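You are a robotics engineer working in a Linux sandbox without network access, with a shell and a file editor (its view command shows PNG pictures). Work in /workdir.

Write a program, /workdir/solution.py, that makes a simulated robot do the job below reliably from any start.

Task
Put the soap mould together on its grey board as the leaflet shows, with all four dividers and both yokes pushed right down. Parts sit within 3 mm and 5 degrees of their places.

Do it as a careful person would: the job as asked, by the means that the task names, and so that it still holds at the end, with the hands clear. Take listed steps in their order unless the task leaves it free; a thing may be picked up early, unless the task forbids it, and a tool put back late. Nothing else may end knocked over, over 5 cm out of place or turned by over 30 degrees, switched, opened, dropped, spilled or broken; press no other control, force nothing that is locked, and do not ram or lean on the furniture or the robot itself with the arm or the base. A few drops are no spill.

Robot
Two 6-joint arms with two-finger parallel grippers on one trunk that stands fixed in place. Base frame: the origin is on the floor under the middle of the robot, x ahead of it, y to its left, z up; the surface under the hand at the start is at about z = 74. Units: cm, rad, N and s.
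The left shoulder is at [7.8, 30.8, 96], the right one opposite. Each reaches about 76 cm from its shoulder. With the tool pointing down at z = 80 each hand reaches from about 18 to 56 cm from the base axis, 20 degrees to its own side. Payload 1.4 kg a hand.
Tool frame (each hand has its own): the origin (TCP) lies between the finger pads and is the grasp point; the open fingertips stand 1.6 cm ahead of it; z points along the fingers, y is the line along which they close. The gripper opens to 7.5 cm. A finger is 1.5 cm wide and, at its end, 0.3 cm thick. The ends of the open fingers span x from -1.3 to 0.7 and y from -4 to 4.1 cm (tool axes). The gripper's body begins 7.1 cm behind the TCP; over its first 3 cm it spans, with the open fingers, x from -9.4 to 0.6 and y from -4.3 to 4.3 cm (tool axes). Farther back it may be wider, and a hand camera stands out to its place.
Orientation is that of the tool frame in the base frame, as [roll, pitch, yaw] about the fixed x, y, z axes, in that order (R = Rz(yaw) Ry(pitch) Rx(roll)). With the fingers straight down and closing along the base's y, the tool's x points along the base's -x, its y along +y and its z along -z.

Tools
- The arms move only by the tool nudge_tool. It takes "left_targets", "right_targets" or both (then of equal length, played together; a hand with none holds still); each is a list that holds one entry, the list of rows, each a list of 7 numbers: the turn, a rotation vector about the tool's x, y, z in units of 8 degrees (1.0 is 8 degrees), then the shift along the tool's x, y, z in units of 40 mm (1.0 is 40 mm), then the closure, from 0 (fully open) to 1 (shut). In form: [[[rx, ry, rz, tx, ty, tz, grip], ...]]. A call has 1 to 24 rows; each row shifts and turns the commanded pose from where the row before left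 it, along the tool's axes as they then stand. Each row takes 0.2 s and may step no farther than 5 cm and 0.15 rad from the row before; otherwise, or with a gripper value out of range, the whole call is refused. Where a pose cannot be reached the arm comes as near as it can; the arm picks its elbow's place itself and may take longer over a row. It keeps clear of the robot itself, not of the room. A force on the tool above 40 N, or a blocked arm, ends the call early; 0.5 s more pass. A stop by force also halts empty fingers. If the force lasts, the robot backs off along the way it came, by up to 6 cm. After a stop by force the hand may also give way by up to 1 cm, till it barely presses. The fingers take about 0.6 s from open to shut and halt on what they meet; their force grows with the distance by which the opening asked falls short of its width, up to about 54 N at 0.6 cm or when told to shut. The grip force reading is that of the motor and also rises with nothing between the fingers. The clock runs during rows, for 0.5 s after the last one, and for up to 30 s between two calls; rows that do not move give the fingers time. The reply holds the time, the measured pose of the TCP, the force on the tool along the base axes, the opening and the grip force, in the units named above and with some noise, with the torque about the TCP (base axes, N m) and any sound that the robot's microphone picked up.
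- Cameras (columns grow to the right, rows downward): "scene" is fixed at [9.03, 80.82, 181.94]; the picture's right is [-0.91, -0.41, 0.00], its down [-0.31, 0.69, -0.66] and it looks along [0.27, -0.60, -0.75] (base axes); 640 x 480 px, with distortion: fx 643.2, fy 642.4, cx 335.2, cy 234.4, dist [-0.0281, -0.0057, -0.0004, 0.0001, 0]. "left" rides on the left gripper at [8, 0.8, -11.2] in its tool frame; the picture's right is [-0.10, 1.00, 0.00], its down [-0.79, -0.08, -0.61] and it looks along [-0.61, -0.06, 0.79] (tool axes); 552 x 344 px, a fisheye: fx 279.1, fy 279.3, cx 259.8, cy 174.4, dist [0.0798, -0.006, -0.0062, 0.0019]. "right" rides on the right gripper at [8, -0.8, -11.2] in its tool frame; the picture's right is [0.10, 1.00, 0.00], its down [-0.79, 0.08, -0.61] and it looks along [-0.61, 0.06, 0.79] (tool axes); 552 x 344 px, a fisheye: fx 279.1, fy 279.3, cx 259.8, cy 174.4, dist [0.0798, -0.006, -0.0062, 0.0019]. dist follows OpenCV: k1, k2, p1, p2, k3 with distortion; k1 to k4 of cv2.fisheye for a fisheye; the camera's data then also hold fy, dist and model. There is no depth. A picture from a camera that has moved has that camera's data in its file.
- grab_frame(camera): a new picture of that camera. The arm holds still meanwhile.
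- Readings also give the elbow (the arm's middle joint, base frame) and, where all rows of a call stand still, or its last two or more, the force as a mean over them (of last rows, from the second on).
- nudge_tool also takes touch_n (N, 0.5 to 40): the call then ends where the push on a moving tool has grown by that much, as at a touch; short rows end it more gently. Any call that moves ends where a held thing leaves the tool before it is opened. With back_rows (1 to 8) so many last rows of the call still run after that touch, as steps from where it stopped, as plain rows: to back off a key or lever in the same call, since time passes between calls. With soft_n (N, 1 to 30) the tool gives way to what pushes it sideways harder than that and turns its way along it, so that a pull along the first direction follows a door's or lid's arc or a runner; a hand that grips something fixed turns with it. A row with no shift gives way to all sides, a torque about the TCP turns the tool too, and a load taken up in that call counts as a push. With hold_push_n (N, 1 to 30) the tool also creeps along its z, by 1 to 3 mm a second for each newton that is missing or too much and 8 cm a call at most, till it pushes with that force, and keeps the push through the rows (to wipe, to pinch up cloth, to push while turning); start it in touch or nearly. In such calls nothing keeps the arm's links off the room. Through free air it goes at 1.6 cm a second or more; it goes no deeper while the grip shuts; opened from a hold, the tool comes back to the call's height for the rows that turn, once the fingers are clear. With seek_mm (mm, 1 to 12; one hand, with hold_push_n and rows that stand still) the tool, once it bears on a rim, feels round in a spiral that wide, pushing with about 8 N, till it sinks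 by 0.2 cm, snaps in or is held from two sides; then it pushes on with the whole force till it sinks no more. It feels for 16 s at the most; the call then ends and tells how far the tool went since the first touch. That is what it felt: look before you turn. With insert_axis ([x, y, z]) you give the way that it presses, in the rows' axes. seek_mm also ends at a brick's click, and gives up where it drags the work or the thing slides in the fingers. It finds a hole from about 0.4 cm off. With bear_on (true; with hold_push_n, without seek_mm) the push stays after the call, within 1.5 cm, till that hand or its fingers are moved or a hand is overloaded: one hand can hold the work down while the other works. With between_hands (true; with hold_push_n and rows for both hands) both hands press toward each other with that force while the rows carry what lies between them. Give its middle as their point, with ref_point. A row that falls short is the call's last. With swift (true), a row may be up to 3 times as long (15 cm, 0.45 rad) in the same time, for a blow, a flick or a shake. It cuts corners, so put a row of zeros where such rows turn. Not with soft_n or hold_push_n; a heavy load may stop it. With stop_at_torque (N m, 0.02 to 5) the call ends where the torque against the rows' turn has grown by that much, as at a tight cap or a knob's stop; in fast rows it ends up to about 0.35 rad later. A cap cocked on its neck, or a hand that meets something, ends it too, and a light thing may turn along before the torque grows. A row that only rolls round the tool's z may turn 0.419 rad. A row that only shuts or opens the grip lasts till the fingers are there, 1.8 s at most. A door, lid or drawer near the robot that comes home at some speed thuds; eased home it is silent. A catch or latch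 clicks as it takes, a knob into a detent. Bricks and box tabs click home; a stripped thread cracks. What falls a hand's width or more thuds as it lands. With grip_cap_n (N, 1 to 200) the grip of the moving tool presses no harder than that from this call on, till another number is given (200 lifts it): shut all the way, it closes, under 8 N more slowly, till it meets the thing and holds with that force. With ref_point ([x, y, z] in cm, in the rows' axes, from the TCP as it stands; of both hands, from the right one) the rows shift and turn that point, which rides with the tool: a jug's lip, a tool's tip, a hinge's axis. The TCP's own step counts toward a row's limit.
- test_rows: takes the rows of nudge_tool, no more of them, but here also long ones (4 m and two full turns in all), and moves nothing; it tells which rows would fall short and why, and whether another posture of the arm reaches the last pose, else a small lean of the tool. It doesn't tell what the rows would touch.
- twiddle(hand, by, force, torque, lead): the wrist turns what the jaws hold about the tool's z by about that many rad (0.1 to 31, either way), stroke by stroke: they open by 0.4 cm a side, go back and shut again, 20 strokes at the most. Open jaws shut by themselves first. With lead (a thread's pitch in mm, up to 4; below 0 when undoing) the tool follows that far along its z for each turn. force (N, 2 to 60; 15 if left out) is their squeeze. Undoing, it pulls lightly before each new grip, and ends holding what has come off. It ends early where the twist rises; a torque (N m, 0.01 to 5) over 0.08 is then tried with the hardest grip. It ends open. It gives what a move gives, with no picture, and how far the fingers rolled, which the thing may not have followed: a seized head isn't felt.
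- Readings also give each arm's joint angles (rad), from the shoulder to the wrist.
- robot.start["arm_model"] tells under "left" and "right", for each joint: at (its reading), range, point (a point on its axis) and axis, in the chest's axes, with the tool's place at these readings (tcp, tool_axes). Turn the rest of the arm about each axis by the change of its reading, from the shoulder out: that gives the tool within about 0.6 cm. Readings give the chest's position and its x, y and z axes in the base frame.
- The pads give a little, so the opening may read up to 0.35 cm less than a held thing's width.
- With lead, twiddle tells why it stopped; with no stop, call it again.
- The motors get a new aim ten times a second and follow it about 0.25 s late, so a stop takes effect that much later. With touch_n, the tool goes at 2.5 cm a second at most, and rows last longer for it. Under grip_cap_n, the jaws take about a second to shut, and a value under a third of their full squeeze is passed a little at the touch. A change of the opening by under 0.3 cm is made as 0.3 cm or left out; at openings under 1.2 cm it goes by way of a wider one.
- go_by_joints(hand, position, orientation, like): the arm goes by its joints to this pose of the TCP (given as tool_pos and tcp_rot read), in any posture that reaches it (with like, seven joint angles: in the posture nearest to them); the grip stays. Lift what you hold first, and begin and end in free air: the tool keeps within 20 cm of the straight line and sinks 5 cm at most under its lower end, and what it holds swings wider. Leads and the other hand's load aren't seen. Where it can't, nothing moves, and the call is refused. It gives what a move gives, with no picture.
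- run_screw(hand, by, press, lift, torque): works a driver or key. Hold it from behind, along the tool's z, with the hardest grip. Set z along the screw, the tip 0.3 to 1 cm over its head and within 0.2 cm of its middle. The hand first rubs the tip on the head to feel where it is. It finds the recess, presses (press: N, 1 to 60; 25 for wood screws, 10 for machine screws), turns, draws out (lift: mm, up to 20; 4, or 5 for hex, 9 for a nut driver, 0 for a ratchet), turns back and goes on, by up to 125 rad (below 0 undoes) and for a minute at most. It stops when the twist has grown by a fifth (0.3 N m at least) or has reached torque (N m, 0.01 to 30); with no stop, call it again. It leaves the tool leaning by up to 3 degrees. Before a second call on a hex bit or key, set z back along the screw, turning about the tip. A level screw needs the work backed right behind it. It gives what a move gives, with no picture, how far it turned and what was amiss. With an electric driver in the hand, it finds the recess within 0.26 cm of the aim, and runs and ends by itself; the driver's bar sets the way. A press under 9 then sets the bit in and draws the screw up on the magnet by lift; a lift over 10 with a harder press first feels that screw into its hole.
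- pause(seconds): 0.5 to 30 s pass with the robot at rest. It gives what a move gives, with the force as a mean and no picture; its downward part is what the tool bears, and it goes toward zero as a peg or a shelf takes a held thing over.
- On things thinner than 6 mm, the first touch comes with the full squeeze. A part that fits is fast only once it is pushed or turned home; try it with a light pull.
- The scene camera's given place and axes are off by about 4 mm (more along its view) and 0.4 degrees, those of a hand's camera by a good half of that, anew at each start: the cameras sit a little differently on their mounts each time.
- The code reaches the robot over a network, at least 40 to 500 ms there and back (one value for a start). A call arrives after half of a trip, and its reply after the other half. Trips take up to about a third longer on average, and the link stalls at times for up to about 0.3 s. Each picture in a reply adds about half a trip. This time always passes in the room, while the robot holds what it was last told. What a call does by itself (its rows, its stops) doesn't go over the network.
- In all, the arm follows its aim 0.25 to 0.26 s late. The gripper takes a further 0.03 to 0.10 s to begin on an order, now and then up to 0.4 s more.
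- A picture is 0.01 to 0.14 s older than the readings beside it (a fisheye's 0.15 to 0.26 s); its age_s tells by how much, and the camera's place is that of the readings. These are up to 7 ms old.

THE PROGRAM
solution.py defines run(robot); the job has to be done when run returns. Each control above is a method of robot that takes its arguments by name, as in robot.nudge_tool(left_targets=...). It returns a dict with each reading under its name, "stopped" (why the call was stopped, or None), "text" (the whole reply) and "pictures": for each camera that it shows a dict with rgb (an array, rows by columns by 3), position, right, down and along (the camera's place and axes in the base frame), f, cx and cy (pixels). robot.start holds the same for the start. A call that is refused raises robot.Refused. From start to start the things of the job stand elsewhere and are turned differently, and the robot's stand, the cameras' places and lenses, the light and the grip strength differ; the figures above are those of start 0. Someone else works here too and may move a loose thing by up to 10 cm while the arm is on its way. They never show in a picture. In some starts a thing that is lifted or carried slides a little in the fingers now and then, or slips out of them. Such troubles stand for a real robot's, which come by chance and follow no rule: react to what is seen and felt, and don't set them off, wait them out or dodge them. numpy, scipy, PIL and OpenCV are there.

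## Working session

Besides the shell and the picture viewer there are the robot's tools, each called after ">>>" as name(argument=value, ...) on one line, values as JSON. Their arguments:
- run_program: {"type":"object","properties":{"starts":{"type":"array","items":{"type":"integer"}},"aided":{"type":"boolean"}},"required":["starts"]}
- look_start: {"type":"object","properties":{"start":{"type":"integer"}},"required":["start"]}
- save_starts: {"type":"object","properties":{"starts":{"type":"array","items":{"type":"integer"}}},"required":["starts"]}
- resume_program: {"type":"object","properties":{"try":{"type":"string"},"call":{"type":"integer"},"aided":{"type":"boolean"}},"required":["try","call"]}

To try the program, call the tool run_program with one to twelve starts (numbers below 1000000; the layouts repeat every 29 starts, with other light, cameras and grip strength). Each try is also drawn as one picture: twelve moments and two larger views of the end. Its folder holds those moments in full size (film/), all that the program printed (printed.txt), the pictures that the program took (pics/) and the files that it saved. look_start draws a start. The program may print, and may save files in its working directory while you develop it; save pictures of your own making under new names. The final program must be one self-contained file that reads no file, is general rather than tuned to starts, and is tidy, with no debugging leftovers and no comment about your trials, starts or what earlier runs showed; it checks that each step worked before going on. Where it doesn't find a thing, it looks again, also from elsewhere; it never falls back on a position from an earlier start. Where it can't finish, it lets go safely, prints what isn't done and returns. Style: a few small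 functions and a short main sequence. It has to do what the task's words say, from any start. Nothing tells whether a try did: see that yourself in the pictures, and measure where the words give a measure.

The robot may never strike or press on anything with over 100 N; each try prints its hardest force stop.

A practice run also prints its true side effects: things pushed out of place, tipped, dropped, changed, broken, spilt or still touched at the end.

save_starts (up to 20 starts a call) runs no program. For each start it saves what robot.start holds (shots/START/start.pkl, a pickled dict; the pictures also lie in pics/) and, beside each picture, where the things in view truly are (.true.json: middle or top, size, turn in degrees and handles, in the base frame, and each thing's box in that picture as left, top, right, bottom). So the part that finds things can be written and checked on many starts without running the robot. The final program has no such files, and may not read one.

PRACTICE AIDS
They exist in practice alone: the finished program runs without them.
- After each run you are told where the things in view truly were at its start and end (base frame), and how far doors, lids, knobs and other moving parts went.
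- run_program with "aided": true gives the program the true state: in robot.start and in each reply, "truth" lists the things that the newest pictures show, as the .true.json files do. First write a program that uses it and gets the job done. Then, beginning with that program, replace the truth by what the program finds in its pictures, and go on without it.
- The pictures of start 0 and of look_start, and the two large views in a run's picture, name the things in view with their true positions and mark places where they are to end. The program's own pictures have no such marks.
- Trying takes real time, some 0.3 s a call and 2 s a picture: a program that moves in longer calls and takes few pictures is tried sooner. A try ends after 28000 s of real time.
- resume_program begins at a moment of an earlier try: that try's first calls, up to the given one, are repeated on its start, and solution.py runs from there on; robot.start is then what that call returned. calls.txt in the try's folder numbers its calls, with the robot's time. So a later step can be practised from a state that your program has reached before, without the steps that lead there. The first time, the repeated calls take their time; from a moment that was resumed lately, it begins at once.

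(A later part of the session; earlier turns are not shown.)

>>> run_program(starts=[1], aided=true)

```text
start 1: the program ran to its end; ended at 23 s after 11 calls; force stops 0; side effects: none; picture: runs/004_start1/film.png
truly, at the start (base frame, cm): mould side middle [46.1, 13.1, 76.8], turned 6.0 degrees; mould end middle [41.0, -40.5, 76.7], turned 84.0 degrees; yoke middle [43.2, 18.3, 75.5], turned -89.0 degrees; mould side middle [62.1, 25.0, 76.8], turned 6.0 degrees; mould end middle [35.3, -26.7, 76.7], turned 152.0 degrees; yoke middle [35.5, 0.3, 75.5], turned -16.0 degrees; long divider middle [57.0, -28.3, 76.9], turned 0.0 degrees; cross divider middle [57.0, -32.1, 76.9], turned -90.0 degrees; cross divider middle [57.0, -35.9, 76.9], turned -90.0 degrees; cross divider middle [57.0, -39.7, 76.9], turned -90.0 degrees; red coupling middle [35.7, 43.9, 74.9], turned 180.0 degrees; yellow coupling middle [40.7, 43.9, 74.9], turned 180.0 degrees; green coupling middle [45.7, 43.9, 74.9], turned 180.0 degrees; blue coupling middle [50.3, 43.9, 74.9], turned -180.0 degrees; scent can middle [63.7, 38.0, 83.0], turned -90.0 degrees; colour can middle [63.7, 51.0, 83.0], turned -90.0 degrees
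truly, at the end (base frame, cm): mould side middle [46.1, 13.1, 76.8], turned 6.0 degrees; mould end middle [41.0, -40.5, 76.7], turned 84.0 degrees; yoke middle [43.2, 18.3, 75.5], turned -89.0 degrees; mould side middle [62.1, 25.0, 76.8], turned 6.0 degrees; mould end middle [35.3, -26.7, 76.7], turned 152.0 degrees; yoke middle [35.5, 0.3, 75.5], turned -16.0 degrees; long divider middle [57.0, -28.3, 76.9], turned 0.0 degrees; cross divider middle [57.0, -32.1, 76.9], turned -90.0 degrees; cross divider middle [57.0, -35.9, 76.9], turned -90.0 degrees; cross divider middle [57.0, -39.7, 76.9], turned -90.0 degrees; red coupling middle [35.7, 43.9, 74.9], turned 180.0 degrees; yellow coupling middle [40.7, 43.9, 74.9], turned 180.0 degrees; green coupling middle [45.7, 43.9, 74.9], turned 180.0 degrees; blue coupling middle [50.3, 43.9, 74.9], turned -180.0 degrees; leaflet middle [72.7, -3.5, 88.7], turned -91.0 degrees; scent can middle [63.7, 38.0, 83.0], turned -90.0 degrees
3, -0.014, -3.138]
left_ft_force: [0.0, -0.2, 0.3]
left_torque: [0.0, 0.01, -0.04]
left_gripper_width: 7.5
left_grip_force: 0.1
left_joint angles: [-0.382, 0.112, 0.0, 1.618, 1.417, 1.593, -0.379]
left_elbow: [10.6, 31.78, 122.18]
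right_tool_pos: [35.01, -10.01, 100.07]
right_tcp_rot: [3.128, 0.008, -3.139]
right_ft_force: [-6.0, -3.6, -3.5]
right_torque: [0.06, -0.06, 0.04]
right_gripper_width: 7.5
right_grip_force: 0.0
right_joint angles: [0.536, 0.463, 0.0, 1.168, 1.497, 1.564, 0.532]
right_elbow: [17.89, -22.91, 119.6]
right joints allow a turn about the tool's z of: [1.571, -2.618]
chest position: [-0.01, 0.01, 95.99]
chest axes: [[1.0, 0.0, 0.0], [0.0, 1.0, 0.0], [0.0, 0.0, 1.0]]
{'stopped': <class 'NoneType'>, 'text': <class 'str'>, 't': <class 'float'>, 'left_tool_pos': <class 'list'>, 'left_tcp_rot': <class 'list'>, 'left_ft_force': <class 'list'>, 'left_torque': <class 'list'>, 'left_gripper_width': <class 'float'>, 'left_grip_force': <class 'float'>, 'left_joint angles': <class 'list'>, 'left_elbow': <class 'list'>, 'right_tool_pos': <class 'list'>, 'right_tcp_rot': <class 'list'>, 'right_ft_force': <class 'list'>, 'right_torque': <class 'list'>, 'right_gripper_width': <class 'float'>, 'right_grip_force': <class 'float'>, 'right_joint angles': <class 'list'>, 'right_elbow': <class 'list'>, "right joints allow a turn about the tool's z of": <class 'list'>, 'chest position': <class 'list'>, 'chest axes': <class 'list'>, 'truth': <class 'list'>, 'pictures': <class 'dict'>}
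cmd [ 48. -12.  92.] got [ 47.97 -11.53  91.16] rot err [0.31 1.08 0.24] 3.7 None [] 1.739086389541626
taken
cmd [ 50. -12.  98.] got [ 49.5  -11.71  97.71] rot err [ 0.59 -0.3  -0.02] 5.6 None [] 1.294938564300537
cmd [50.  0. 98.] got [4.997e+01 5.000e-02 9.851e+01] rot err [ 0.82 -0.41  0.55] 7.3 None [] 1.4978771209716797
cmd [50.  0. 90.] got [ 4.995e+01 -1.000e-02  8.955e+01] rot err [-0.27  0.96  0.54] 8.7 None [] 0.7068872451782227
cmd [ 50. -14.  88.] got [ 49.95 -14.04  87.39] rot err [-0.5   0.91 -0.44] 10.5 None [] 1.008254051208496
cmd [45. -5. 88.] got [47.5  -7.09 88.39] rot err [ 1.840e+00 -1.746e+01  1.000e-02] 12.8 None [] 1.2183263301849365
cmd [45. -5. 86.] got [46.31 -7.71 85.31] rot err [ -0.33 -11.85  -0.51] 16.1 None [] 2.6192328929901123
cmd [ 45. -22.  88.] got [ 45.82 -24.46  87.42] rot err [ -0.53 -12.32   0.65] 19.3 None [] 1.5834996700286865
cmd [ 50. -28.  86.] got [ 51.25 -30.34  87.6 ] rot err [ -0.49 -13.16   0.52] 22.5 None [] 2.335273027420044
```

```bash
cd /workdir; ls -R runs/004_start1 | head -40; cat runs/004_start1/calls.txt | cut -c1-200; python3 - <<'E'
import json,glob,pickle
import numpy as np
import matplotlib
E
python3 - <<'E'
import json,glob,pickle
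import numpy as np, cv2
tiles=[]
ALL={}
for s in range(29):
    T={}
    for c in ['scene','left','right']:
        for t in json.load(open(f'/workdir/shots/{s}/pics/000_{c}.true.json'))['things']:
            T[(t['name'],tuple(t['centre']))]=t
    ALL[s]=list(T.values())
    d=pickle.load(open(f'/workdir/shots/{s}/start.pkl','rb'))
    im=np.full((300,380,3),255,np.uint8)
    P=lambda x,y:(int(190-y*2.6),int(280-x*3.0*2.6/3.0-20))
    for k,t in T.items():
        c=np.array(t['centre'][:2]);a=np.radians(t['yaw']);u=np.array([np.cos(a),np.sin(a)]);v=np.array([-u[1],u[0]])
        pts=[P(*(c+i*u*t['size'][0]/2+j*v*t['size'][1]/2)) for i,j in[(1,1),(1,-1),(-1,-1),(-1,1)]]
        col={'mould side':(0,140,220),'mould end':(0,90,160),'yoke':(0,0,160),'long divider':(120,120,120),'cross divider':(255,0,0)}.get(t['name'],(0,160,0))
        cv2.polylines(im,[np.array(pts)],True,col,1)
    for y in (30,-30):
        cv2.circle(im,P(6,y),4,(0,0,0),-1); cv2.circle(im,P(6,y),int(52*2.6),(200,200,200),1)
    for h in('left','right'): cv2.circle(im,P(*d[h+'_tool_pos'][:2]),3,(255,0,255),-1)
    cv2.putText(im,str(s),(5,20),0,.7,(0,0,0),2)
    cv2.rectangle(im,(0,0),(379,299),(0,0,0))
    tiles.append(im)
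    print(s,d['pictures']['scene']['position'],d['pictures']['scene']['f'],d['pictures']['left']['f'],d['pictures']['right']['f'],d['left_tool_pos'],d['right_tool_pos'], d['chest position'])
pickle.dump(ALL,open('/workdir/tmp/truth.pkl','wb'))
tiles.append(tiles[0]*0)
cv2.imwrite('/workdir/tmp/a.png',np.vstack([np.hstack(tiles[i*5:i*5+5]) for i in range(6)]))
E
```

```text
runs/004_start1:
calls.txt
film
film.png
pics
printed.txt
solution.py

runs/004_start1/film:
00_0s.png
01_0s.png
02_6s.png
03_6s.png
04_6s.png
05_13s.png
06_13s.png
07_19s.png
08_19s.png
09_19s.png
10_23s.png
11_23s.png

runs/004_start1/pics:
000_left.json
000_left.png
000_right.json
000_right.png
000_scene.json
000_scene.png
003_right.json
003_right.png
1 1.7 s nudge_tool
2 3.7 s nudge_tool
3 4.0 s grab_frame
4 5.6 s nudge_tool
5 7.3 s nudge_tool
6 8.7 s nudge_tool
7 10.5 s nudge_tool
8 12.8 s nudge_tool
9 16.1 s nudge_tool
10 19.3 s nudge_tool
11 22.5 s nudge_tool
0 [  9.03  80.82 181.94] 643.2 279.1 279.1 [28.9, 42.01, 96.13] [33.46, -19.99, 96.43] [0.0, -0.0, 96.0]
1 [ 11.15  41.72 166.99] 580.9 279.1 279.1 [29.26, 41.48, 100.32] [31.77, -23.5, 96.37] [-0.01, 0.01, 95.99]
2 [ 21.27  72.59 135.18] 540.5 279.1 279.1 [26.58, 5.91, 96.4] [29.95, -14.61, 96.41] [0.01, -0.01, 95.99]
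3 [ -3.52  77.75 121.1 ] 643.2 279.1 279.1 [26.6, 5.87, 96.44] [33.26, -21.2, 96.32] [0.01, 0.0, 96.0]
4 [-19.75  83.59 227.41] 643.2 279.1 279.1 [26.73, 5.43, 96.48] [33.16, -21.44, 99.12] [0.0, 0.0, 95.99]
5 [ -0.29  43.23 167.69] 643.2 279.1 279.1 [29.45, 41.32, 96.17] [32.15, -22.75, 101.9] [-0.01, 0.0, 96.0]
6 [ 50.84  68.84 190.53] 643.2 279.1 279.1 [31.5, 34.61, 96.17] [19.34, -62.23, 96.45] [0.01, 0.01, 95.99]
7 [-44.84 145.94 227.02] 643.2 279.1 279.1 [27.73, 43.38, 95.93] [31.85, -23.18, 96.3] [-0.0, -0.0, 96.0]
8 [ 16.78 -29.68 172.87] 601.7 279.1 279.1 [25.79, 8.61, 102.08] [35.24, -17.85, 96.36] [-0.01, -0.01, 96.0]
9 [-18.58  48.5  193.48] 643.2 279.1 279.1 [32.58, 8.81, 96.39] [32.12, -22.96, 96.32] [0.01, -0.0, 96.0]
10 [-40.67  76.85 213.81] 643.2 279.1 279.1 [31.93, 9.4, 96.48] [29.39, -15.79, 100.89] [0.0, 0.02, 96.0]
11 [-20.18  88.08 220.66] 643.2 279.1 279.1 [31.65, 10.29, 96.45] [37.0, -23.32, 96.39] [-0.01, -0.01, 95.98]
12 [  0.52 103.34 165.47] 643.2 279.1 279.1 [27.12, 4.55, 96.37] [32.8, -21.82, 96.3] [-0.01, -0.01, 96.0]
13 [ 13.41  47.6  163.45] 453.7 279.1 279.1 [28.92, 41.72, 96.08] [36.27, -22.05, 96.38] [0.01, 0.02, 96.0]
14 [-18.53  46.06 192.69] 643.2 279.1 279.1 [26.51, 6.66, 101.66] [31.88, -23.25, 102.3] [-0.0, -0.01, 96.01]
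15 [ 17.68  20.03 181.25] 442.8 279.1 279.1 [30.77, 37.44, 96.19] [28.35, -27.47, 100.35] [-0.01, 0.01, 96.01]
16 [  6.99  97.53 162.99] 643.2 279.1 279.1 [27.46, 2.6, 98.92] [33.07, -21.49, 96.36] [0.01, 0.01, 96.01]
17 [ 22.32  69.59 136.93] 514.6 279.1 279.1 [27.13, 4.43, 96.39] [34.88, -26.35, 96.39] [0.0, -0.01, 95.99]
18 [-10.43  94.93 220.11] 643.2 279.1 279.1 [26.81, 6.72, 96.38] [28.89, -16.75, 101.99] [-0.02, -0.01, 96.0]
19 [ 11.51  61.51 193.35] 643.2 279.1 279.1 [32.13, 8.72, 96.43] [31.03, -24.4, 96.33] [0.01, 0.01, 95.99]
20 [ -8.84  84.47 220.89] 643.2 279.1 279.1 [26.73, 5.3, 100.78] [32.62, -22.08, 96.31] [-0.02, -0.0, 96.0]
21 [-72.7  169.83 158.16] 643.2 279.1 279.1 [26.79, 4.9, 96.4] [31.06, -23.86, 96.36] [0.01, 0.01, 96.0]
22 [ -5.59 -31.55 209.69] 643.2 279.1 279.1 [26.93, 6.01, 100.24] [27.72, -18.7, 101.24] [0.0, 0.0, 95.99]
23 [ 71.62  74.2  161.  ] 643.2 279.1 279.1 [27.2, -2.23, 96.62] [25.03, -30.38, 96.18] [-0.01, -0.0, 96.02]
24 [ 15.64  46.92 167.85] 565.4 279.1 279.1 [28.29, 42.95, 96.13] [28.18, -17.97, 100.29] [0.0, -0.0, 96.0]
25 [ 11.19  81.59 107.84] 643.2 279.1 279.1 [32.38, 7.95, 96.5] [35.34, -17.51, 96.36] [-0.03, -0.01, 96.0]
26 [  6.39  71.79 123.57] 643.2 279.1 279.1 [27.13, 3.51, 98.59] [29.3, -26.11, 96.31] [-0.01, 0.0, 96.0]
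27 [ 22.38  70.74 140.48] 492.4 279.1 279.1 [26.81, 4.93, 96.49] [31.43, -24.0, 100.81] [-0.01, -0.02, 95.99]
28 [ 19.03 -24.3  176.14] 513.1 279.1 279.1 [32.18, 9.3, 96.42] [35.38, -17.52, 96.34] [-0.02, -0.01, 96.0]Traceback (most recent call last):
  File "<stdin>", line 3, in <module>
ModuleNotFoundError: No module named 'matplotlib'
```

View /workdir/tmp/a.png

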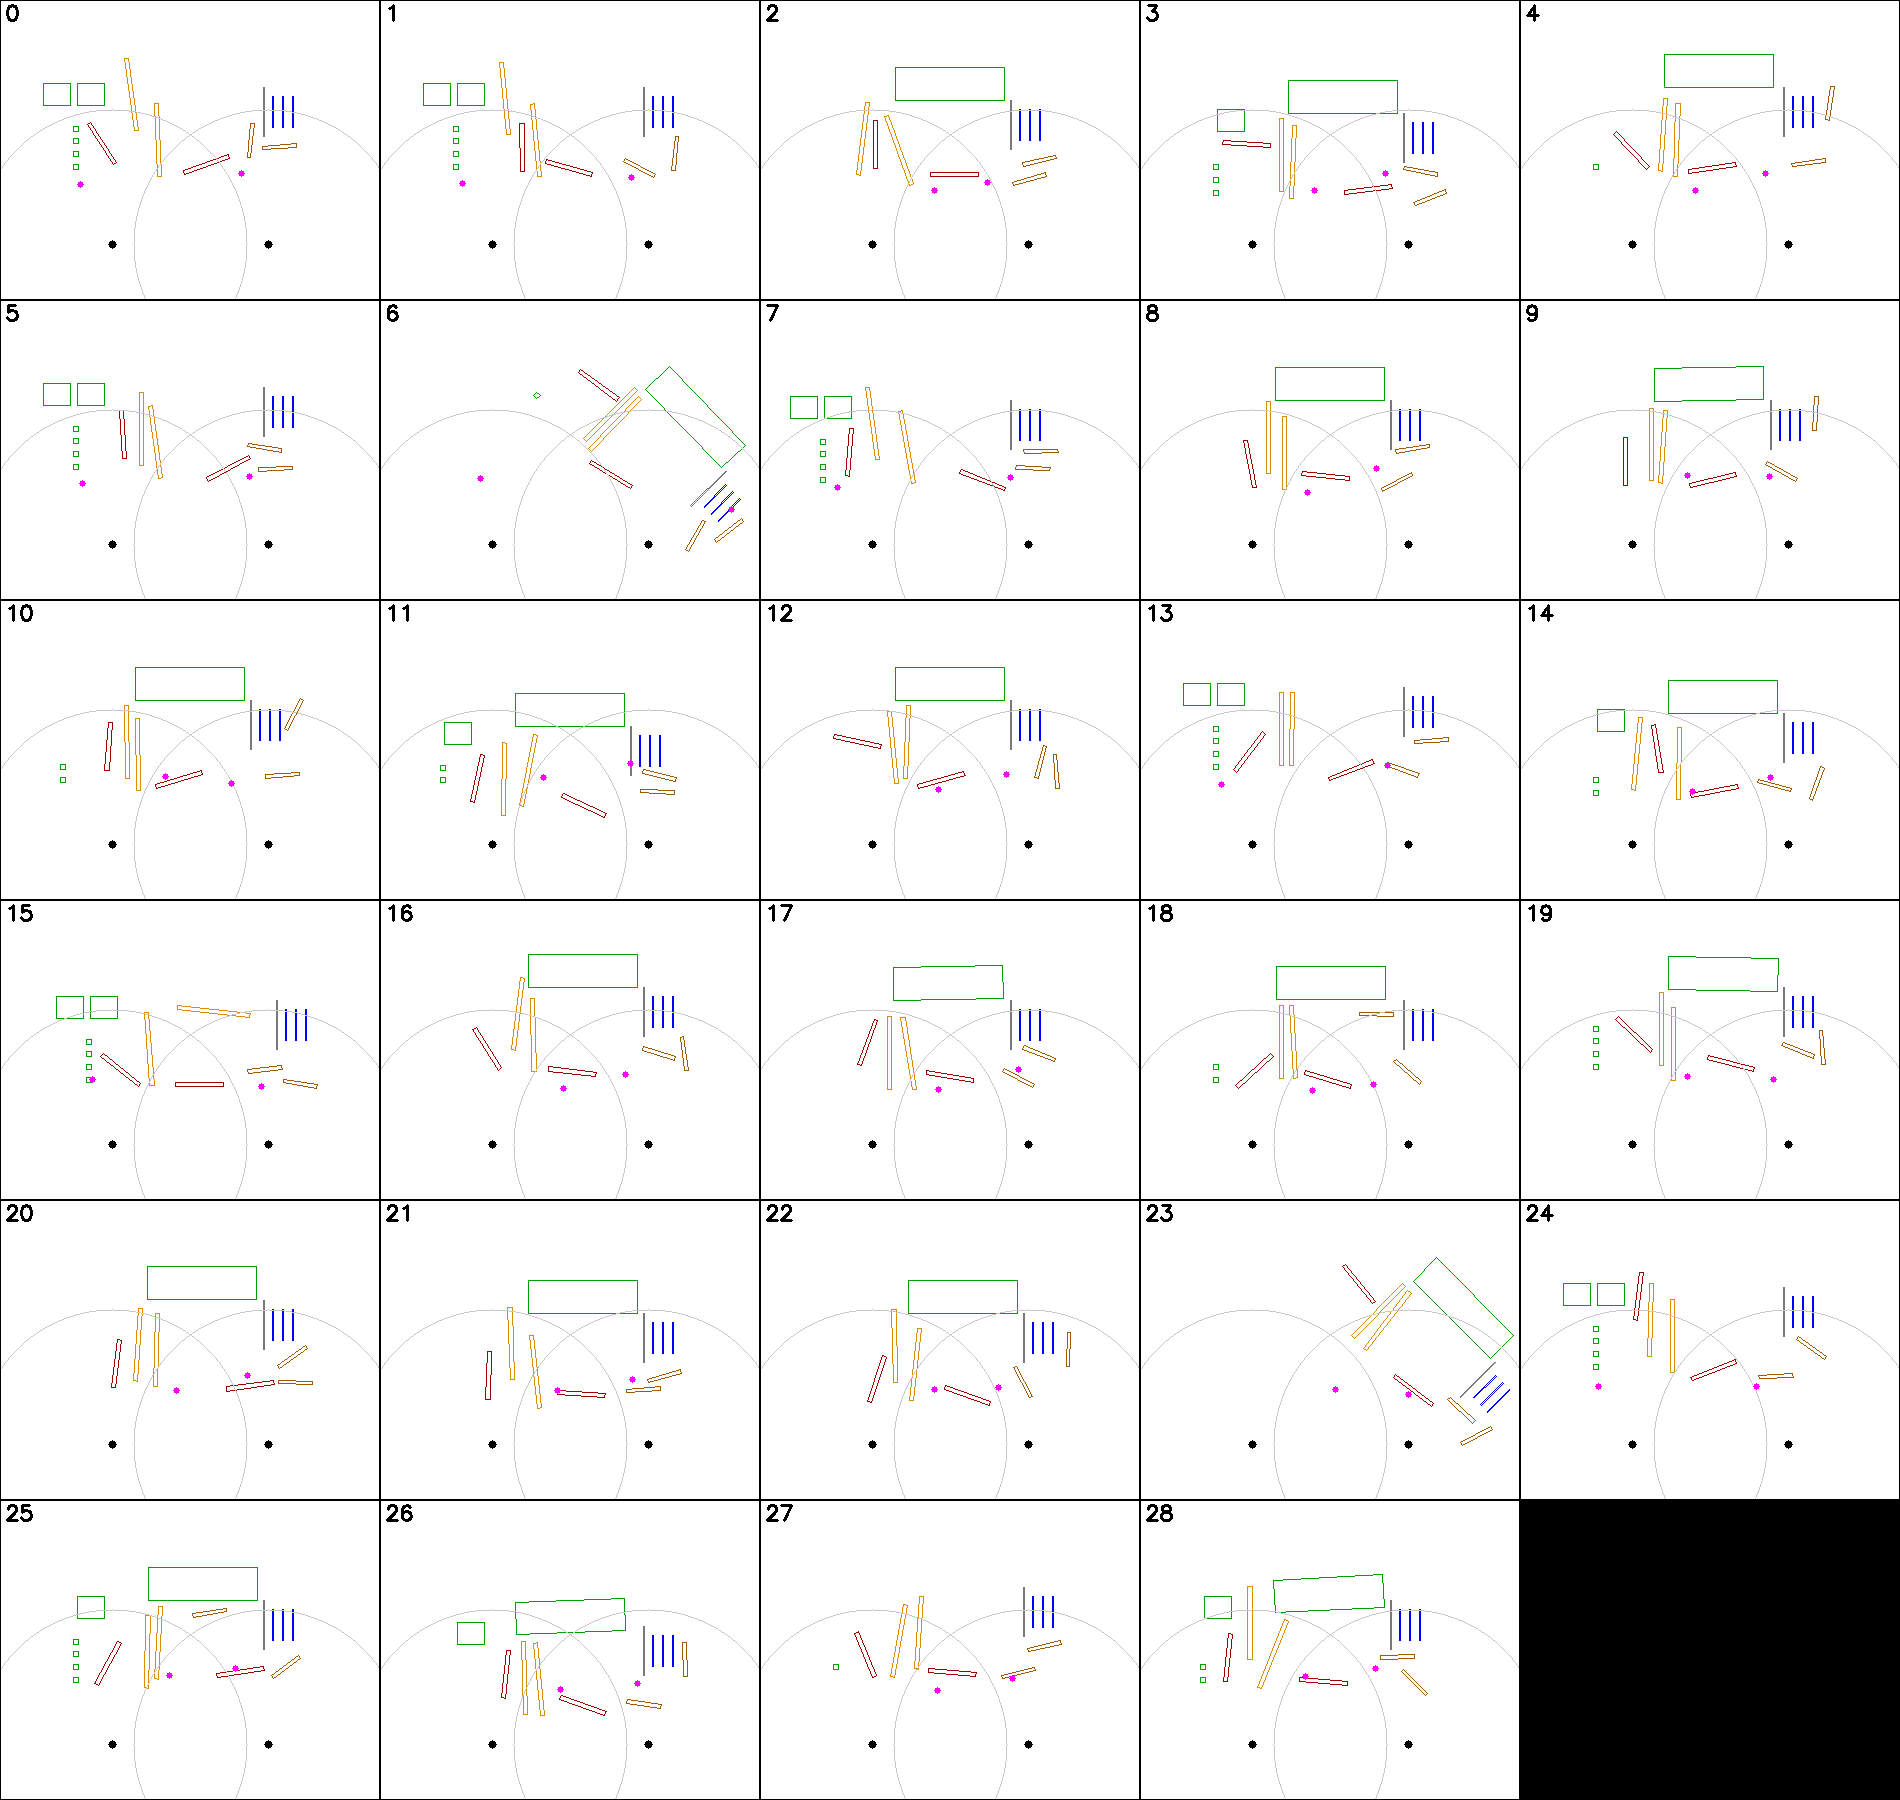

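View /workdir/runs/004_start1/film.png

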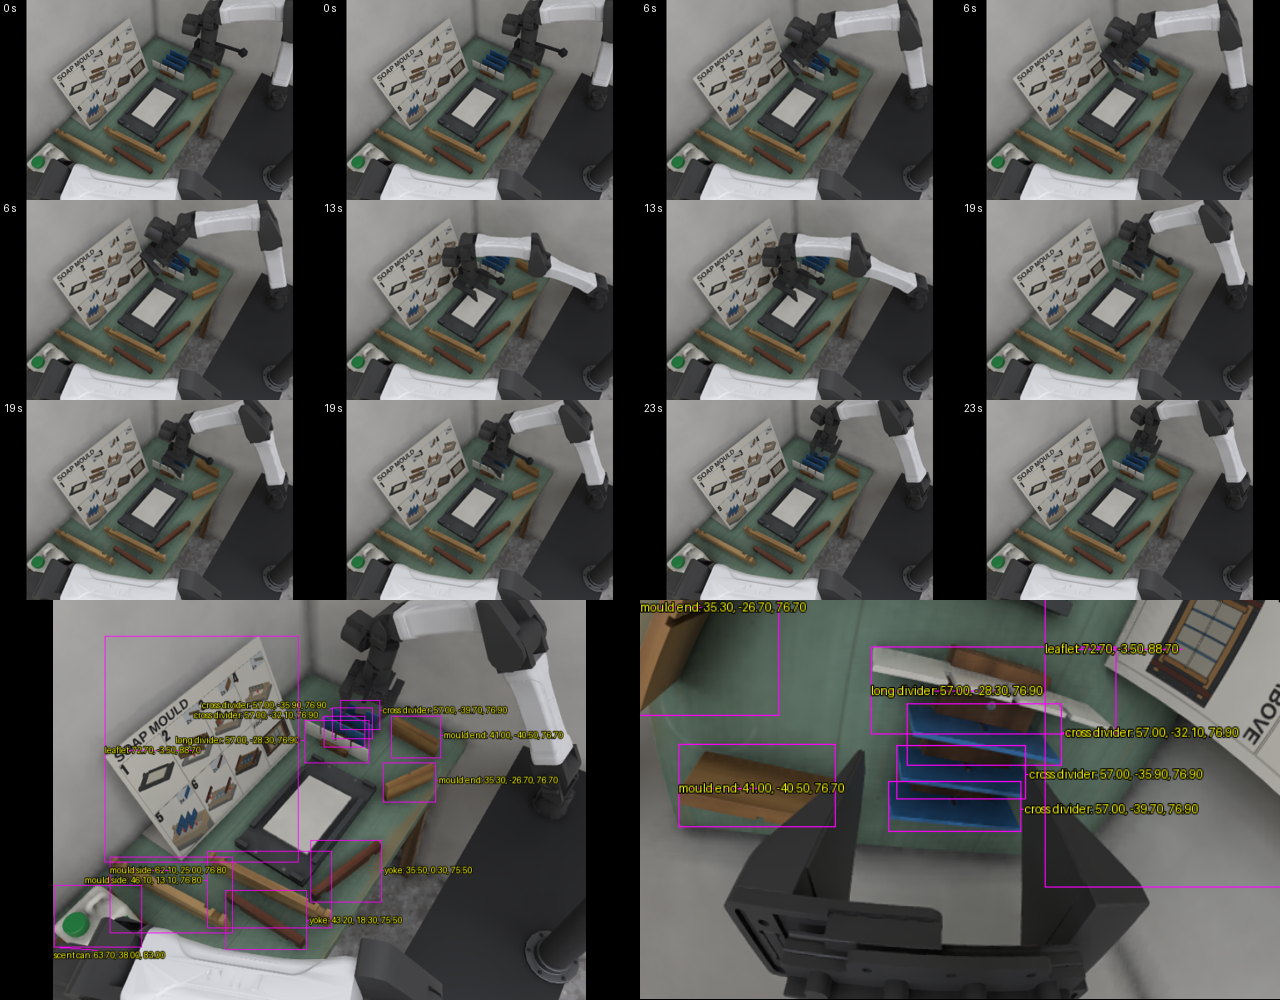

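```bash
cd /workdir; python3 -c "
import cv2
im=cv2.imread('runs/004_start1/pics/003_right.png')
cv2.imwrite('tmp/a.png',cv2.resize(im[::-1,::-1],None,fx=2.5,fy=2.5,interpolation=cv2.INTER_CUBIC))
print(cv2.imread('runs/004_start1/film/11_23s.png').shape,cv2.imread('runs/004_start1/film.png').shape)
"
```

```text
(400, 640, 3) (1000, 1280, 3)
```

View /workdir/tmp/a.png

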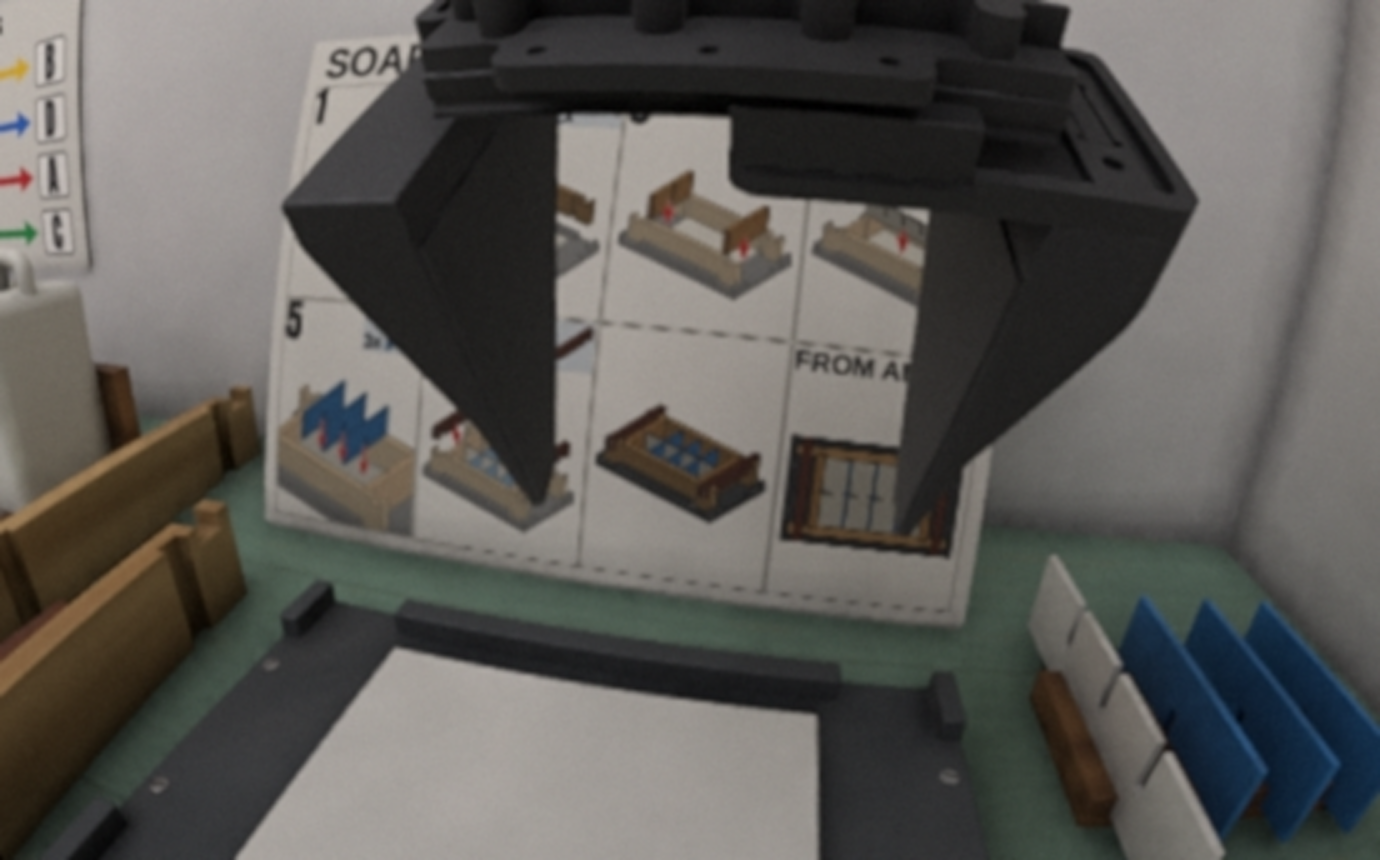

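```bash
cd /workdir; python3 - <<'E'
import pickle, numpy as np
from scipy.spatial.transform import Rotation as Rot
np.set_printoptions(precision=3,suppress=True)
for s in (0,6):
  d=pickle.load(open(f'shots/{s}/start.pkl','rb'))
  for h in('left','right'):
    m=d['arm_model'][h]
    pts=np.array(m['point']+[m['tcp']]);ax=np.array(m['axis']);T=np.array(m['tool_axes']).T
    tgt=[0,0,0,np.pi/2,np.pi/2,np.pi/2,0]
    for j in range(7):
        if j==2: continue
        R=Rot.from_rotvec(ax[j]/np.linalg.norm(ax[j])*(tgt[j]-m['at'][j])).as_matrix()
        pts[j+1:]=(pts[j+1:]-pts[j])@R.T+pts[j]; ax[j+1:]=ax[j+1:]@R.T; T=R@T
    print(h);print(np.hstack([pts[:7],ax]));print(pts[7],T.ravel())
E
```

```text
left
[[ 6.    30.    -4.09   0.     0.    -1.   ]
 [ 8.002 29.997  0.     0.     1.     0.   ]
 [ 8.002 29.997  0.     0.     0.     0.   ]
 [ 8.    30.001 26.401  0.     1.    -0.   ]
 [32.5   29.997 32.395  0.     1.     0.   ]
 [36.448 30.    24.995  1.    -0.    -0.   ]
 [32.503 29.997 21.464 -0.    -0.     1.   ]]
[28.104 29.997  8.365] [-1.  0.  0.  0.  1.  0. -0. -0. -1.]
right
[[  6.    -30.     -4.09    0.      0.      1.   ]
 [  7.999 -30.002   0.     -0.      1.      0.   ]
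 [  7.999 -30.002   0.      0.      0.      0.   ]
 [  8.001 -30.003  26.397  -0.      1.      0.   ]
 [ 32.495 -29.995  32.401  -0.      1.      0.   ]
 [ 36.443 -30.001  25.005  -1.     -0.      0.   ]
 [ 32.497 -29.993  21.468  -0.     -0.     -1.   ]]
[ 28.099 -29.994   8.372] [-1. -0. -0. -0.  1. -0.  0. -0. -1.]
left
[[ 6.    30.    -4.09   0.     0.    -1.   ]
 [ 8.001 29.99   0.    -0.     1.     0.   ]
 [ 8.001 29.99   0.     0.     0.     0.   ]
 [ 7.995 29.991 26.4   -0.     1.    -0.   ]
 [32.495 29.992 32.406 -0.     1.    -0.   ]
 [36.446 29.993 25.002  1.     0.     0.   ]
 [32.496 29.996 21.475 -0.    -0.     1.   ]]
[28.091 30.002  8.368] [-1. -0.  0. -0.  1.  0. -0.  0. -1.]
right
[[  6.    -30.     -4.09    0.      0.      1.   ]
 [  8.005 -30.002   0.     -0.      1.      0.   ]
 [  8.005 -30.002   0.      0.      0.      0.   ]
 [  8.    -30.006  26.399  -0.      1.      0.   ]
 [ 32.502 -29.998  32.402  -0.      1.      0.   ]
 [ 36.455 -30.003  24.999  -1.     -0.      0.   ]
 [ 32.501 -30.007  21.472  -0.      0.     -1.   ]]
[ 28.104 -30.001   8.37 ] [-1. -0. -0.  0.  1.  0.  0.  0. -1.]
```

```bash
cd /workdir; mkdir -p src; cat > src/kin0.py <<'E'
import numpy as np, cv2, time, pickle
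from scipy.spatial.transform import Rotation as Rot
np.set_printoptions(precision=2, suppress=True, linewidth=160)
R0 = np.diag([-1., 1, -1])
SH = {'left': np.array([6., 30, 96]), 'right': np.array([6., -30, 96])}
L1, L2, A2 = 26.4, np.hypot(24.5, 6.0), np.arctan2(24.5, 6.0)
def rx(a): c, s = np.cos(a), np.sin(a); return np.array([[1, 0, 0], [0, c, -s], [0, s, c]])
def ry(a): c, s = np.cos(a), np.sin(a); return np.array([[c, 0, s], [0, 1, 0], [-s, 0, c]])
def rz(a): c, s = np.cos(a), np.sin(a); return np.array([[c, -s, 0], [s, c, 0], [0, 0, 1]])
def ik(h, p, R):
    W = np.asarray(p, float) - R @ [4.4, 0, 16.63] - SH[h]
    a = np.arctan2(W[1], W[0])
    M = rz(-a) @ R @ R0
    phi = np.arctan2(M[0, 2], M[2, 2]); b = -np.arcsin(np.clip(M[1, 2], -1, 1)); c = np.arctan2(M[1, 0], M[1, 1])
    r, z = np.hypot(W[0], W[1]) - 2 + 7.4*np.sin(phi), W[2] + 7.4*np.cos(phi)
    k = (r*r + z*z - L1*L1 - L2*L2)/(2*L1*L2)
    if abs(k) > 1: return None
    e = np.arccos(k)
    q2 = np.arctan2(r, z) - np.arctan2(L2*np.sin(e), L1 + L2*np.cos(e))
    q4 = e - A2 + np.pi/2
    return np.array([a, q2, q4, phi - q2 - q4 + np.pi, b, c])
def fk(h, q):
    a, q2, q4, q5, b, c = q
    phi = q2 + q4 + q5 - np.pi; f = q2 + q4 - np.pi/2 + A2
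    W = rz(a) @ [2 + L1*np.sin(q2) + L2*np.sin(f) - 7.4*np.sin(phi), 0, L1*np.cos(q2) + L2*np.cos(f) - 7.4*np.cos(phi)]
    R = rz(a) @ ry(phi) @ rx(b) @ rz(c) @ R0
    return SH[h] + W + R @ [4.4, 0, 16.63], R
def ok(q): return q is not None and abs(q[3]) < 1.50 and abs(q[5]) < 2.02 and q[2] > 0.5
def pose(r, h):
    return np.array(r[h+'_tool_pos'], float), Rot.from_euler('xyz', r[h+'_tcp_rot']).as_matrix()
def down(yaw, lean=0, roll=0):
    return rz(np.radians(yaw)) @ ry(-np.radians(lean)) @ rx(np.radians(roll)) @ R0
def rows(poses, g):
    out = []
    for (p0, Ra), (p1, Rb) in zip(poses, poses[1:]):
        out.append([float(v) for v in [*(Rot.from_matrix(Ra.T @ Rb).as_rotvec()/np.radians(8)), *(Ra.T @ (p1-p0)/4), g]])
    return out
def joint_path(h, p0, Ra, p1, Rb, step=3., turn=.11):
    qa, qb = ik(h, p0, Ra), ik(h, p1, Rb)
    n = 1
    while True:
        P = [fk(h, qa + (qb-qa)*i/n) for i in range(n+1)]
        if all(np.linalg.norm(a[0]-b[0]) < step and Rot.from_matrix(a[1].T @ b[1]).magnitude() < turn for a, b in zip(P, P[1:])): return P
        n += 1
CAM = {'left': (np.array([8, .8, -11.2]), np.array([-.61, -.06, .79])), 'right': (np.array([8, -.8, -11.2]), np.array([-.61, .06, .79]))}
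def view(h, target, dist, yaw, lean, roll=0, up=10):
    R = down(yaw, lean, roll)
    d = R @ ry(np.radians(up)) @ CAM[h][1]
    return np.array(target, float) - d*dist - R @ CAM[h][0], R
class Dev:
    def __init__(s, robot):
        s.robot = robot; s.cmd = {h: pose(robot.start, h) for h in SH}; s.g = {h: 0 for h in SH}; s.log = []; s.last = robot.start
    def go(s, h, p, R, **kw):
        q = ik(h, p, R)
        if not ok(q): print('unreachable', h, p, q); return None
        rr = rows(joint_path(h, *s.cmd[h], np.array(p, float), R), s.g[h])
        for i in range(0, len(rr), 24):
            r = s.robot.nudge_tool(**{h+'_targets': [rr[i:i+24]]}, **kw)
        s.cmd[h] = (np.array(p, float), R); s.last = r
        m = pose(r, h); qm = ik(h, *m)
        print(h, 'cmd', np.array(p), 'dp', m[0]-p, 'dq', np.degrees(qm-q), r['stopped'], r[h+'_ft_force'])
        s.log.append(('go', h, q, r))
        return r
    def shot(s, c):
        r = s.robot.grab_frame(camera=c); s.log.append(('shot', c, s.last, r)); return r
E
cat > src/ex1.py <<'E'
def run(robot):
    d = Dev(robot)
    def look(h, *a, **k):
        if d.go(h, *view(h, *a, **k)): 
            robot.pause(seconds=.5); r = d.shot(h); return r
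    h = 'right'
    B = np.array([38, 0, 75.])
    d.go('left', [25, 35, 100], down(0))
    r = look(h, B, 34, 10, -10)
    print(list(r), r['text'])
    look(h, B, 30, 70, 10)
    look(h, B, 26, 10, 10)
    look(h, B+[0, -12, 0], 20, 80, 10)
    look(h, B+[0, -12, 0], 19, 10, 10)
    look(h, B+[6, -9, 0], 18, 80, 20)
    look(h, B+[-6, -9, 0], 18, 80, 20)
    look(h, B+[-6, 12, 0], 18, 20, 20)
    d.go(h, [32, -10, 95], down(0, 20))
    for y in (-10, 0, 10):
        look(h, [56, y, 82], 21, 0, 50)
        look(h, [60, y, 94], 21, 0, 55)
    d.go(h, [32, -20, 95], down(0, 20))
    look(h, [42, -30, 78], 24, 0, 10)
    look(h, [42, -24, 78], 22, -70, 15)
    look(h, [42, -30, 78], 22, 70, 15)
    look(h, [32, -34, 78], 20, 0, 0)
    look(h, [26, -34, 78], 20, 70, 0)
    look(h, [21, -5, 76], 20, 0, 0)
    look(h, [21, -5, 76], 20, 70, 20)
    d.go(h, [25, -30, 100], down(0))
    h = 'left'
    look(h, [33, 22, 78], 30, 0, -5)
    look(h, [33, 22, 78], 28, -80, 10)
    look(h, [22, 18, 78], 19, 0, 0)
    look(h, [42, 25, 78], 19, -80, 15)
    look(h, [42, 25, 78], 19, 80, 15)
    look(h, [22, 25, 78], 19, -80, 15)
    look(h, [22, 25, 78], 19, 80, 15)
    look(h, [31, 35, 76], 19, 80, 30)
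    # each hand seen by the other
    d.go('left', [30, 8, 100], down(0))
    d.go('right', [30, -20, 98], down(0))
    d.go('right', *view('right', [32, 8, 104], 24, 90, 50))
    d.shot('right')
    d.go('left', [30, 8, 100], down(-90))
    d.shot('right')
    pickle.dump(d.log, open('log.pkl', 'wb'))
E
cat src/kin0.py src/ex1.py > solution.py; python3 - <<'E'
exec(open('/workdir/src/kin0.py').read())
for s in (0,6,23):
  d=pickle.load(open(f'/workdir/shots/{s}/start.pkl','rb'))
  for h in SH:
    q=ik(h,*pose(d,h)); print(q.round(3).tolist(), d[h+'_joint angles'], fk(h,q)[0]-pose(d,h)[0])
E
```

```text
[0.406, 0.106, 1.789, 1.25, 0.016, -0.402] [-0.407, 0.106, 0.0, 1.789, 1.25, 1.587, -0.403] [0. 0. 0.]
[0.301, 0.26, 1.597, 1.309, 0.008, -0.297] [0.3, 0.26, 0.0, 1.597, 1.309, 1.564, 0.298] [-0.  0.  0.]
[0.15, 0.128, 1.763, 1.261, 0.007, -0.144] [-0.15, 0.129, 0.0, 1.763, 1.262, 1.578, -0.145] [-0.  0. -0.]
[-1.07, 0.362, 1.456, 1.314, 0.005, 1.063] [-1.07, 0.361, 0.0, 1.456, 1.314, 1.567, -1.063] [ 0.  0. -0.]
[-0.896, 0.541, 1.189, 1.394, -0.011, 0.89] [0.895, 0.541, 0.0, 1.19, 1.393, 1.56, 0.89] [-0. -0.  0.]
[-0.021, -0.152, 2.036, 1.246, 0.009, 0.031] [-0.021, -0.152, 0.0, 2.035, 1.246, 1.562, -0.031] [0. 0. 0.]
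```

>>> run_program(starts=[11], aided=true)

```text
start 11: the program crashed; ended at 3 s after 1 calls; force stops 0; side effects: none; picture: runs/005_start11/film.png
truly, at the start (base frame, cm): mould side middle [34.4, 16.1, 76.8], turned 169.0 degrees; mould end middle [26.2, -33.8, 76.7], turned -3.0 degrees; yoke middle [31.4, 35.6, 75.5], turned -102.0 degrees; mould side middle [31.0, 25.3, 76.8], turned 179.0 degrees; mould end middle [32.5, -34.5, 76.7], turned -13.0 degrees; yoke middle [21.0, -5.4, 75.5], turned -25.0 degrees; long divider middle [42.0, -23.3, 76.9], turned 0.0 degrees; cross divider middle [42.0, -27.1, 76.9], turned -90.0 degrees; cross divider middle [42.0, -30.9, 76.9], turned -90.0 degrees; cross divider middle [42.0, -34.7, 76.9], turned -90.0 degrees; leaflet middle [57.6, 0.0, 88.7], turned -90.0 degrees; scent can middle [48.7, 43.0, 83.0], turned -90.0 degrees; green coupling middle [30.7, 48.9, 74.9], turned 180.0 degrees; blue coupling middle [35.3, 48.9, 74.9], turned -180.0 degrees
truly, at the end (base frame, cm): mould side middle [34.4, 16.1, 76.8], turned 169.0 degrees; mould end middle [26.2, -33.8, 76.7], turned -3.0 degrees; yoke middle [31.4, 35.6, 75.5], turned -102.0 degrees; mould side middle [31.0, 25.3, 76.8], turned 179.0 degrees; mould end middle [32.5, -34.5, 76.7], turned -13.0 degrees; yoke middle [21.0, -5.4, 75.5], turned -25.0 degrees; long divider middle [42.0, -23.3, 76.9], turned 0.0 degrees; cross divider middle [42.0, -27.1, 76.9], turned -90.0 degrees; cross divider middle [42.0, -30.9, 76.9], turned -90.0 degrees; cross divider middle [42.0, -34.7, 76.9], turned -90.0 degrees; yellow coupling middle [25.7, 48.9, 74.9], turned 180.0 degrees; red coupling middle [20.7, 48.9, 74.9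], turned 180.0 degrees; green coupling middle [30.7, 48.9, 74.9], turned 180.0 degrees; blue coupling middle [35.3, 48.9, 74.9], turned -180.0 degrees; scent can middle [48.7, 43.0, 83.0], turned -90.0 degrees; leaflet middle [57.6, 0.0, 88.7], turned -90.0 degrees
left cmd [ 25  35 100] dp [ 0.44  0.08 -0.08] dq [ 0.05  0.4  -0.27 -0.75 -0.11 -0.01] None [2.7, -1.4, 1.5]
unreachable right [33.91 -1.98 94.91] [ 0.7   0.86  0.77  1.66  0.09 -0.52]
Traceback (most recent call last):
  File "solution.py", line 75, in run
    print(list(r), r['text'])
          ~~~~^^^
TypeError: 'NoneType' object is not iterable
```

```bash
cd /workdir; python3 - <<'E'
s=open('src/ex1.py').read()
s=s.replace("""    def look(h, *a, **k):
        if d.go(h, *view(h, *a, **k)): 
            robot.pause(seconds=.5); r = d.shot(h); return r
""","""    def look(h, T, dist, yaw, lean):
        for dl in range(0, 40, 5):
          for dy in (0, 10, -10, 20, -20):
            p, R = view(h, T, dist, yaw+dy, lean+dl)
            if ok(ik(h, p, R)) and p[2] > 82:
                d.go(h, p, R); robot.pause(seconds=.5); return d.shot(h)
        print('no view', T)
""").replace("    print(list(r), r['text'])\n","    print(list(r))\n")
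open('src/ex1.py','w').write(s)
E
cat src/kin0.py src/ex1.py > solution.py; cat > tmp/dry.py <<'E'
import pickle,sys
exec(open('/workdir/solution.py').read())
class F:
    start=pickle.load(open('/workdir/shots/11/start.pkl','rb'))
    def __getattr__(s,n): return lambda **k: s.start
import os; os.chdir('/workdir/tmp'); run(F())
E
python3 tmp/dry.py | cut -c1-60
```

```text
left cmd [ 25  35 100] dp [  6.65 -24.71  -3.55] dq [-45.03 
right cmd [32.22 -2.28 94.46] dp [  4.78 -21.04   1.93] dq [
['stopped', 'text', 't', 'left_tool_pos', 'left_tcp_rot', 'l
right cmd [36.04 -8.31 89.06] dp [  0.96 -15.01   7.33] dq [
right cmd [32.19 -1.8  85.9 ] dp [  4.81 -21.52  10.49] dq [
no view [ 38. -12.  75.]
no view [ 38. -12.  75.]
no view [44. -9. 75.]
no view [32. -9. 75.]
no view [32. 12. 75.]
right cmd [ 32 -10  95] dp [  5.   -13.32   1.39] dq [-28.89
right cmd [ 49.25 -10.46  85.4 ] dp [-12.25 -12.86  10.99] d
right cmd [ 52.97 -10.46  96.8 ] dp [-15.97 -12.86  -0.41] d
right cmd [49.25 -0.46 85.4 ] dp [-12.25 -22.86  10.99] dq [
right cmd [52.97 -0.46 96.8 ] dp [-15.97 -22.86  -0.41] dq [
right cmd [49.25  9.54 85.4 ] dp [-12.25 -32.86  10.99] dq [
right cmd [52.97  9.54 96.8 ] dp [-15.97 -32.86  -0.41] dq [
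right cmd [ 32 -20  95] dp [ 5.   -3.32  1.39] dq [-11.85  2
right cmd [ 37.18 -30.64  87.32] dp [-0.18  7.32  9.07] dq [
right cmd [ 40.06 -20.18  85.4 ] dp [-3.06 -3.14 10.99] dq [
right cmd [ 41.03 -34.18  85.4 ] dp [-4.03 10.86 10.99] dq [
right cmd [ 30.73 -34.4   84.48] dp [ 6.27 11.08 11.91] dq [
right cmd [ 25.94 -35.33  84.48] dp [11.06 12.01 11.91] dq [
right cmd [19.73 -5.4  82.48] dp [ 17.27 -17.92  13.91] dq [
no view [21, -5, 76]
right cmd [ 25 -30 100] dp [12.    6.68 -3.61] dq [ 10.4   2
left cmd [28.45 23.   93.77] dp [  3.2  -12.71   2.68] dq [-
left cmd [32.61 29.3  90.48] dp [ -0.96 -19.01   5.97] dq [-
left cmd [21.19 18.34 83.59] dp [10.46 -8.05 12.86] dq [ -2.
left cmd [41.95 27.25 83.19] dp [-10.3  -16.96  13.26] dq [-
left cmd [41.28 22.86 83.19] dp [ -9.63 -12.57  13.26] dq [-
left cmd [21.95 27.25 83.19] dp [  9.7  -16.96  13.26] dq [-
left cmd [21.28 22.86 83.19] dp [ 10.37 -12.57  13.26] dq [ 
no view [31, 35, 76]
left cmd [ 30   8 100] dp [ 1.65  2.29 -3.55] dq [ 4.79 -0.9
right cmd [ 30 -20  98] dp [ 7.   -3.32 -1.61] dq [ -9.    1
right cmd [ 32.64  -1.68 108.04] dp [  4.36 -21.64 -11.65] d
left cmd [ 30   8 100] dp [ 1.65  2.29 -3.55] dq [14.76 -0.3
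```

```bash
cd /workdir; sed -i 's/p\[2\] > 82/p[2] > (78.5 if abs(T[1])<13 and T[0]>30 else 80 if T[2] < 77 else 82)/; s/B+\[0, -12, 0\], 20/B+[0, -11, 0], 21/; s/B+\[0, -12, 0\], 19/B+[0, -10, 0], 20/; s/, 18, 80, 20/, 20, 80, 10/; s/B+\[-6, 12, 0\], 18, 20, 20/B+[-4, 6, 0], 20, 20, 10/' src/ex1.py; cat src/kin0.py src/ex1.py > solution.py; python3 tmp/dry.py | cut -c1-40 | head -10
```

```text
left cmd [ 25  35 100] dp [  6.65 -24.71
right cmd [32.22 -2.28 94.46] dp [  4.78
['stopped', 'text', 't', 'left_tool_pos'
right cmd [36.04 -8.31 89.06] dp [  0.96
right cmd [32.19 -1.8  85.9 ] dp [  4.81
right cmd [ 37.93 -14.02  81.95] dp [-0.
right cmd [ 35.73 -10.81  81.16] dp [  1
right cmd [ 43.98 -11.41  81.16] dp [ -6
right cmd [ 31.98 -11.41  81.16] dp [  5
right cmd [31.9   4.81 81.16] dp [  5.1 
```

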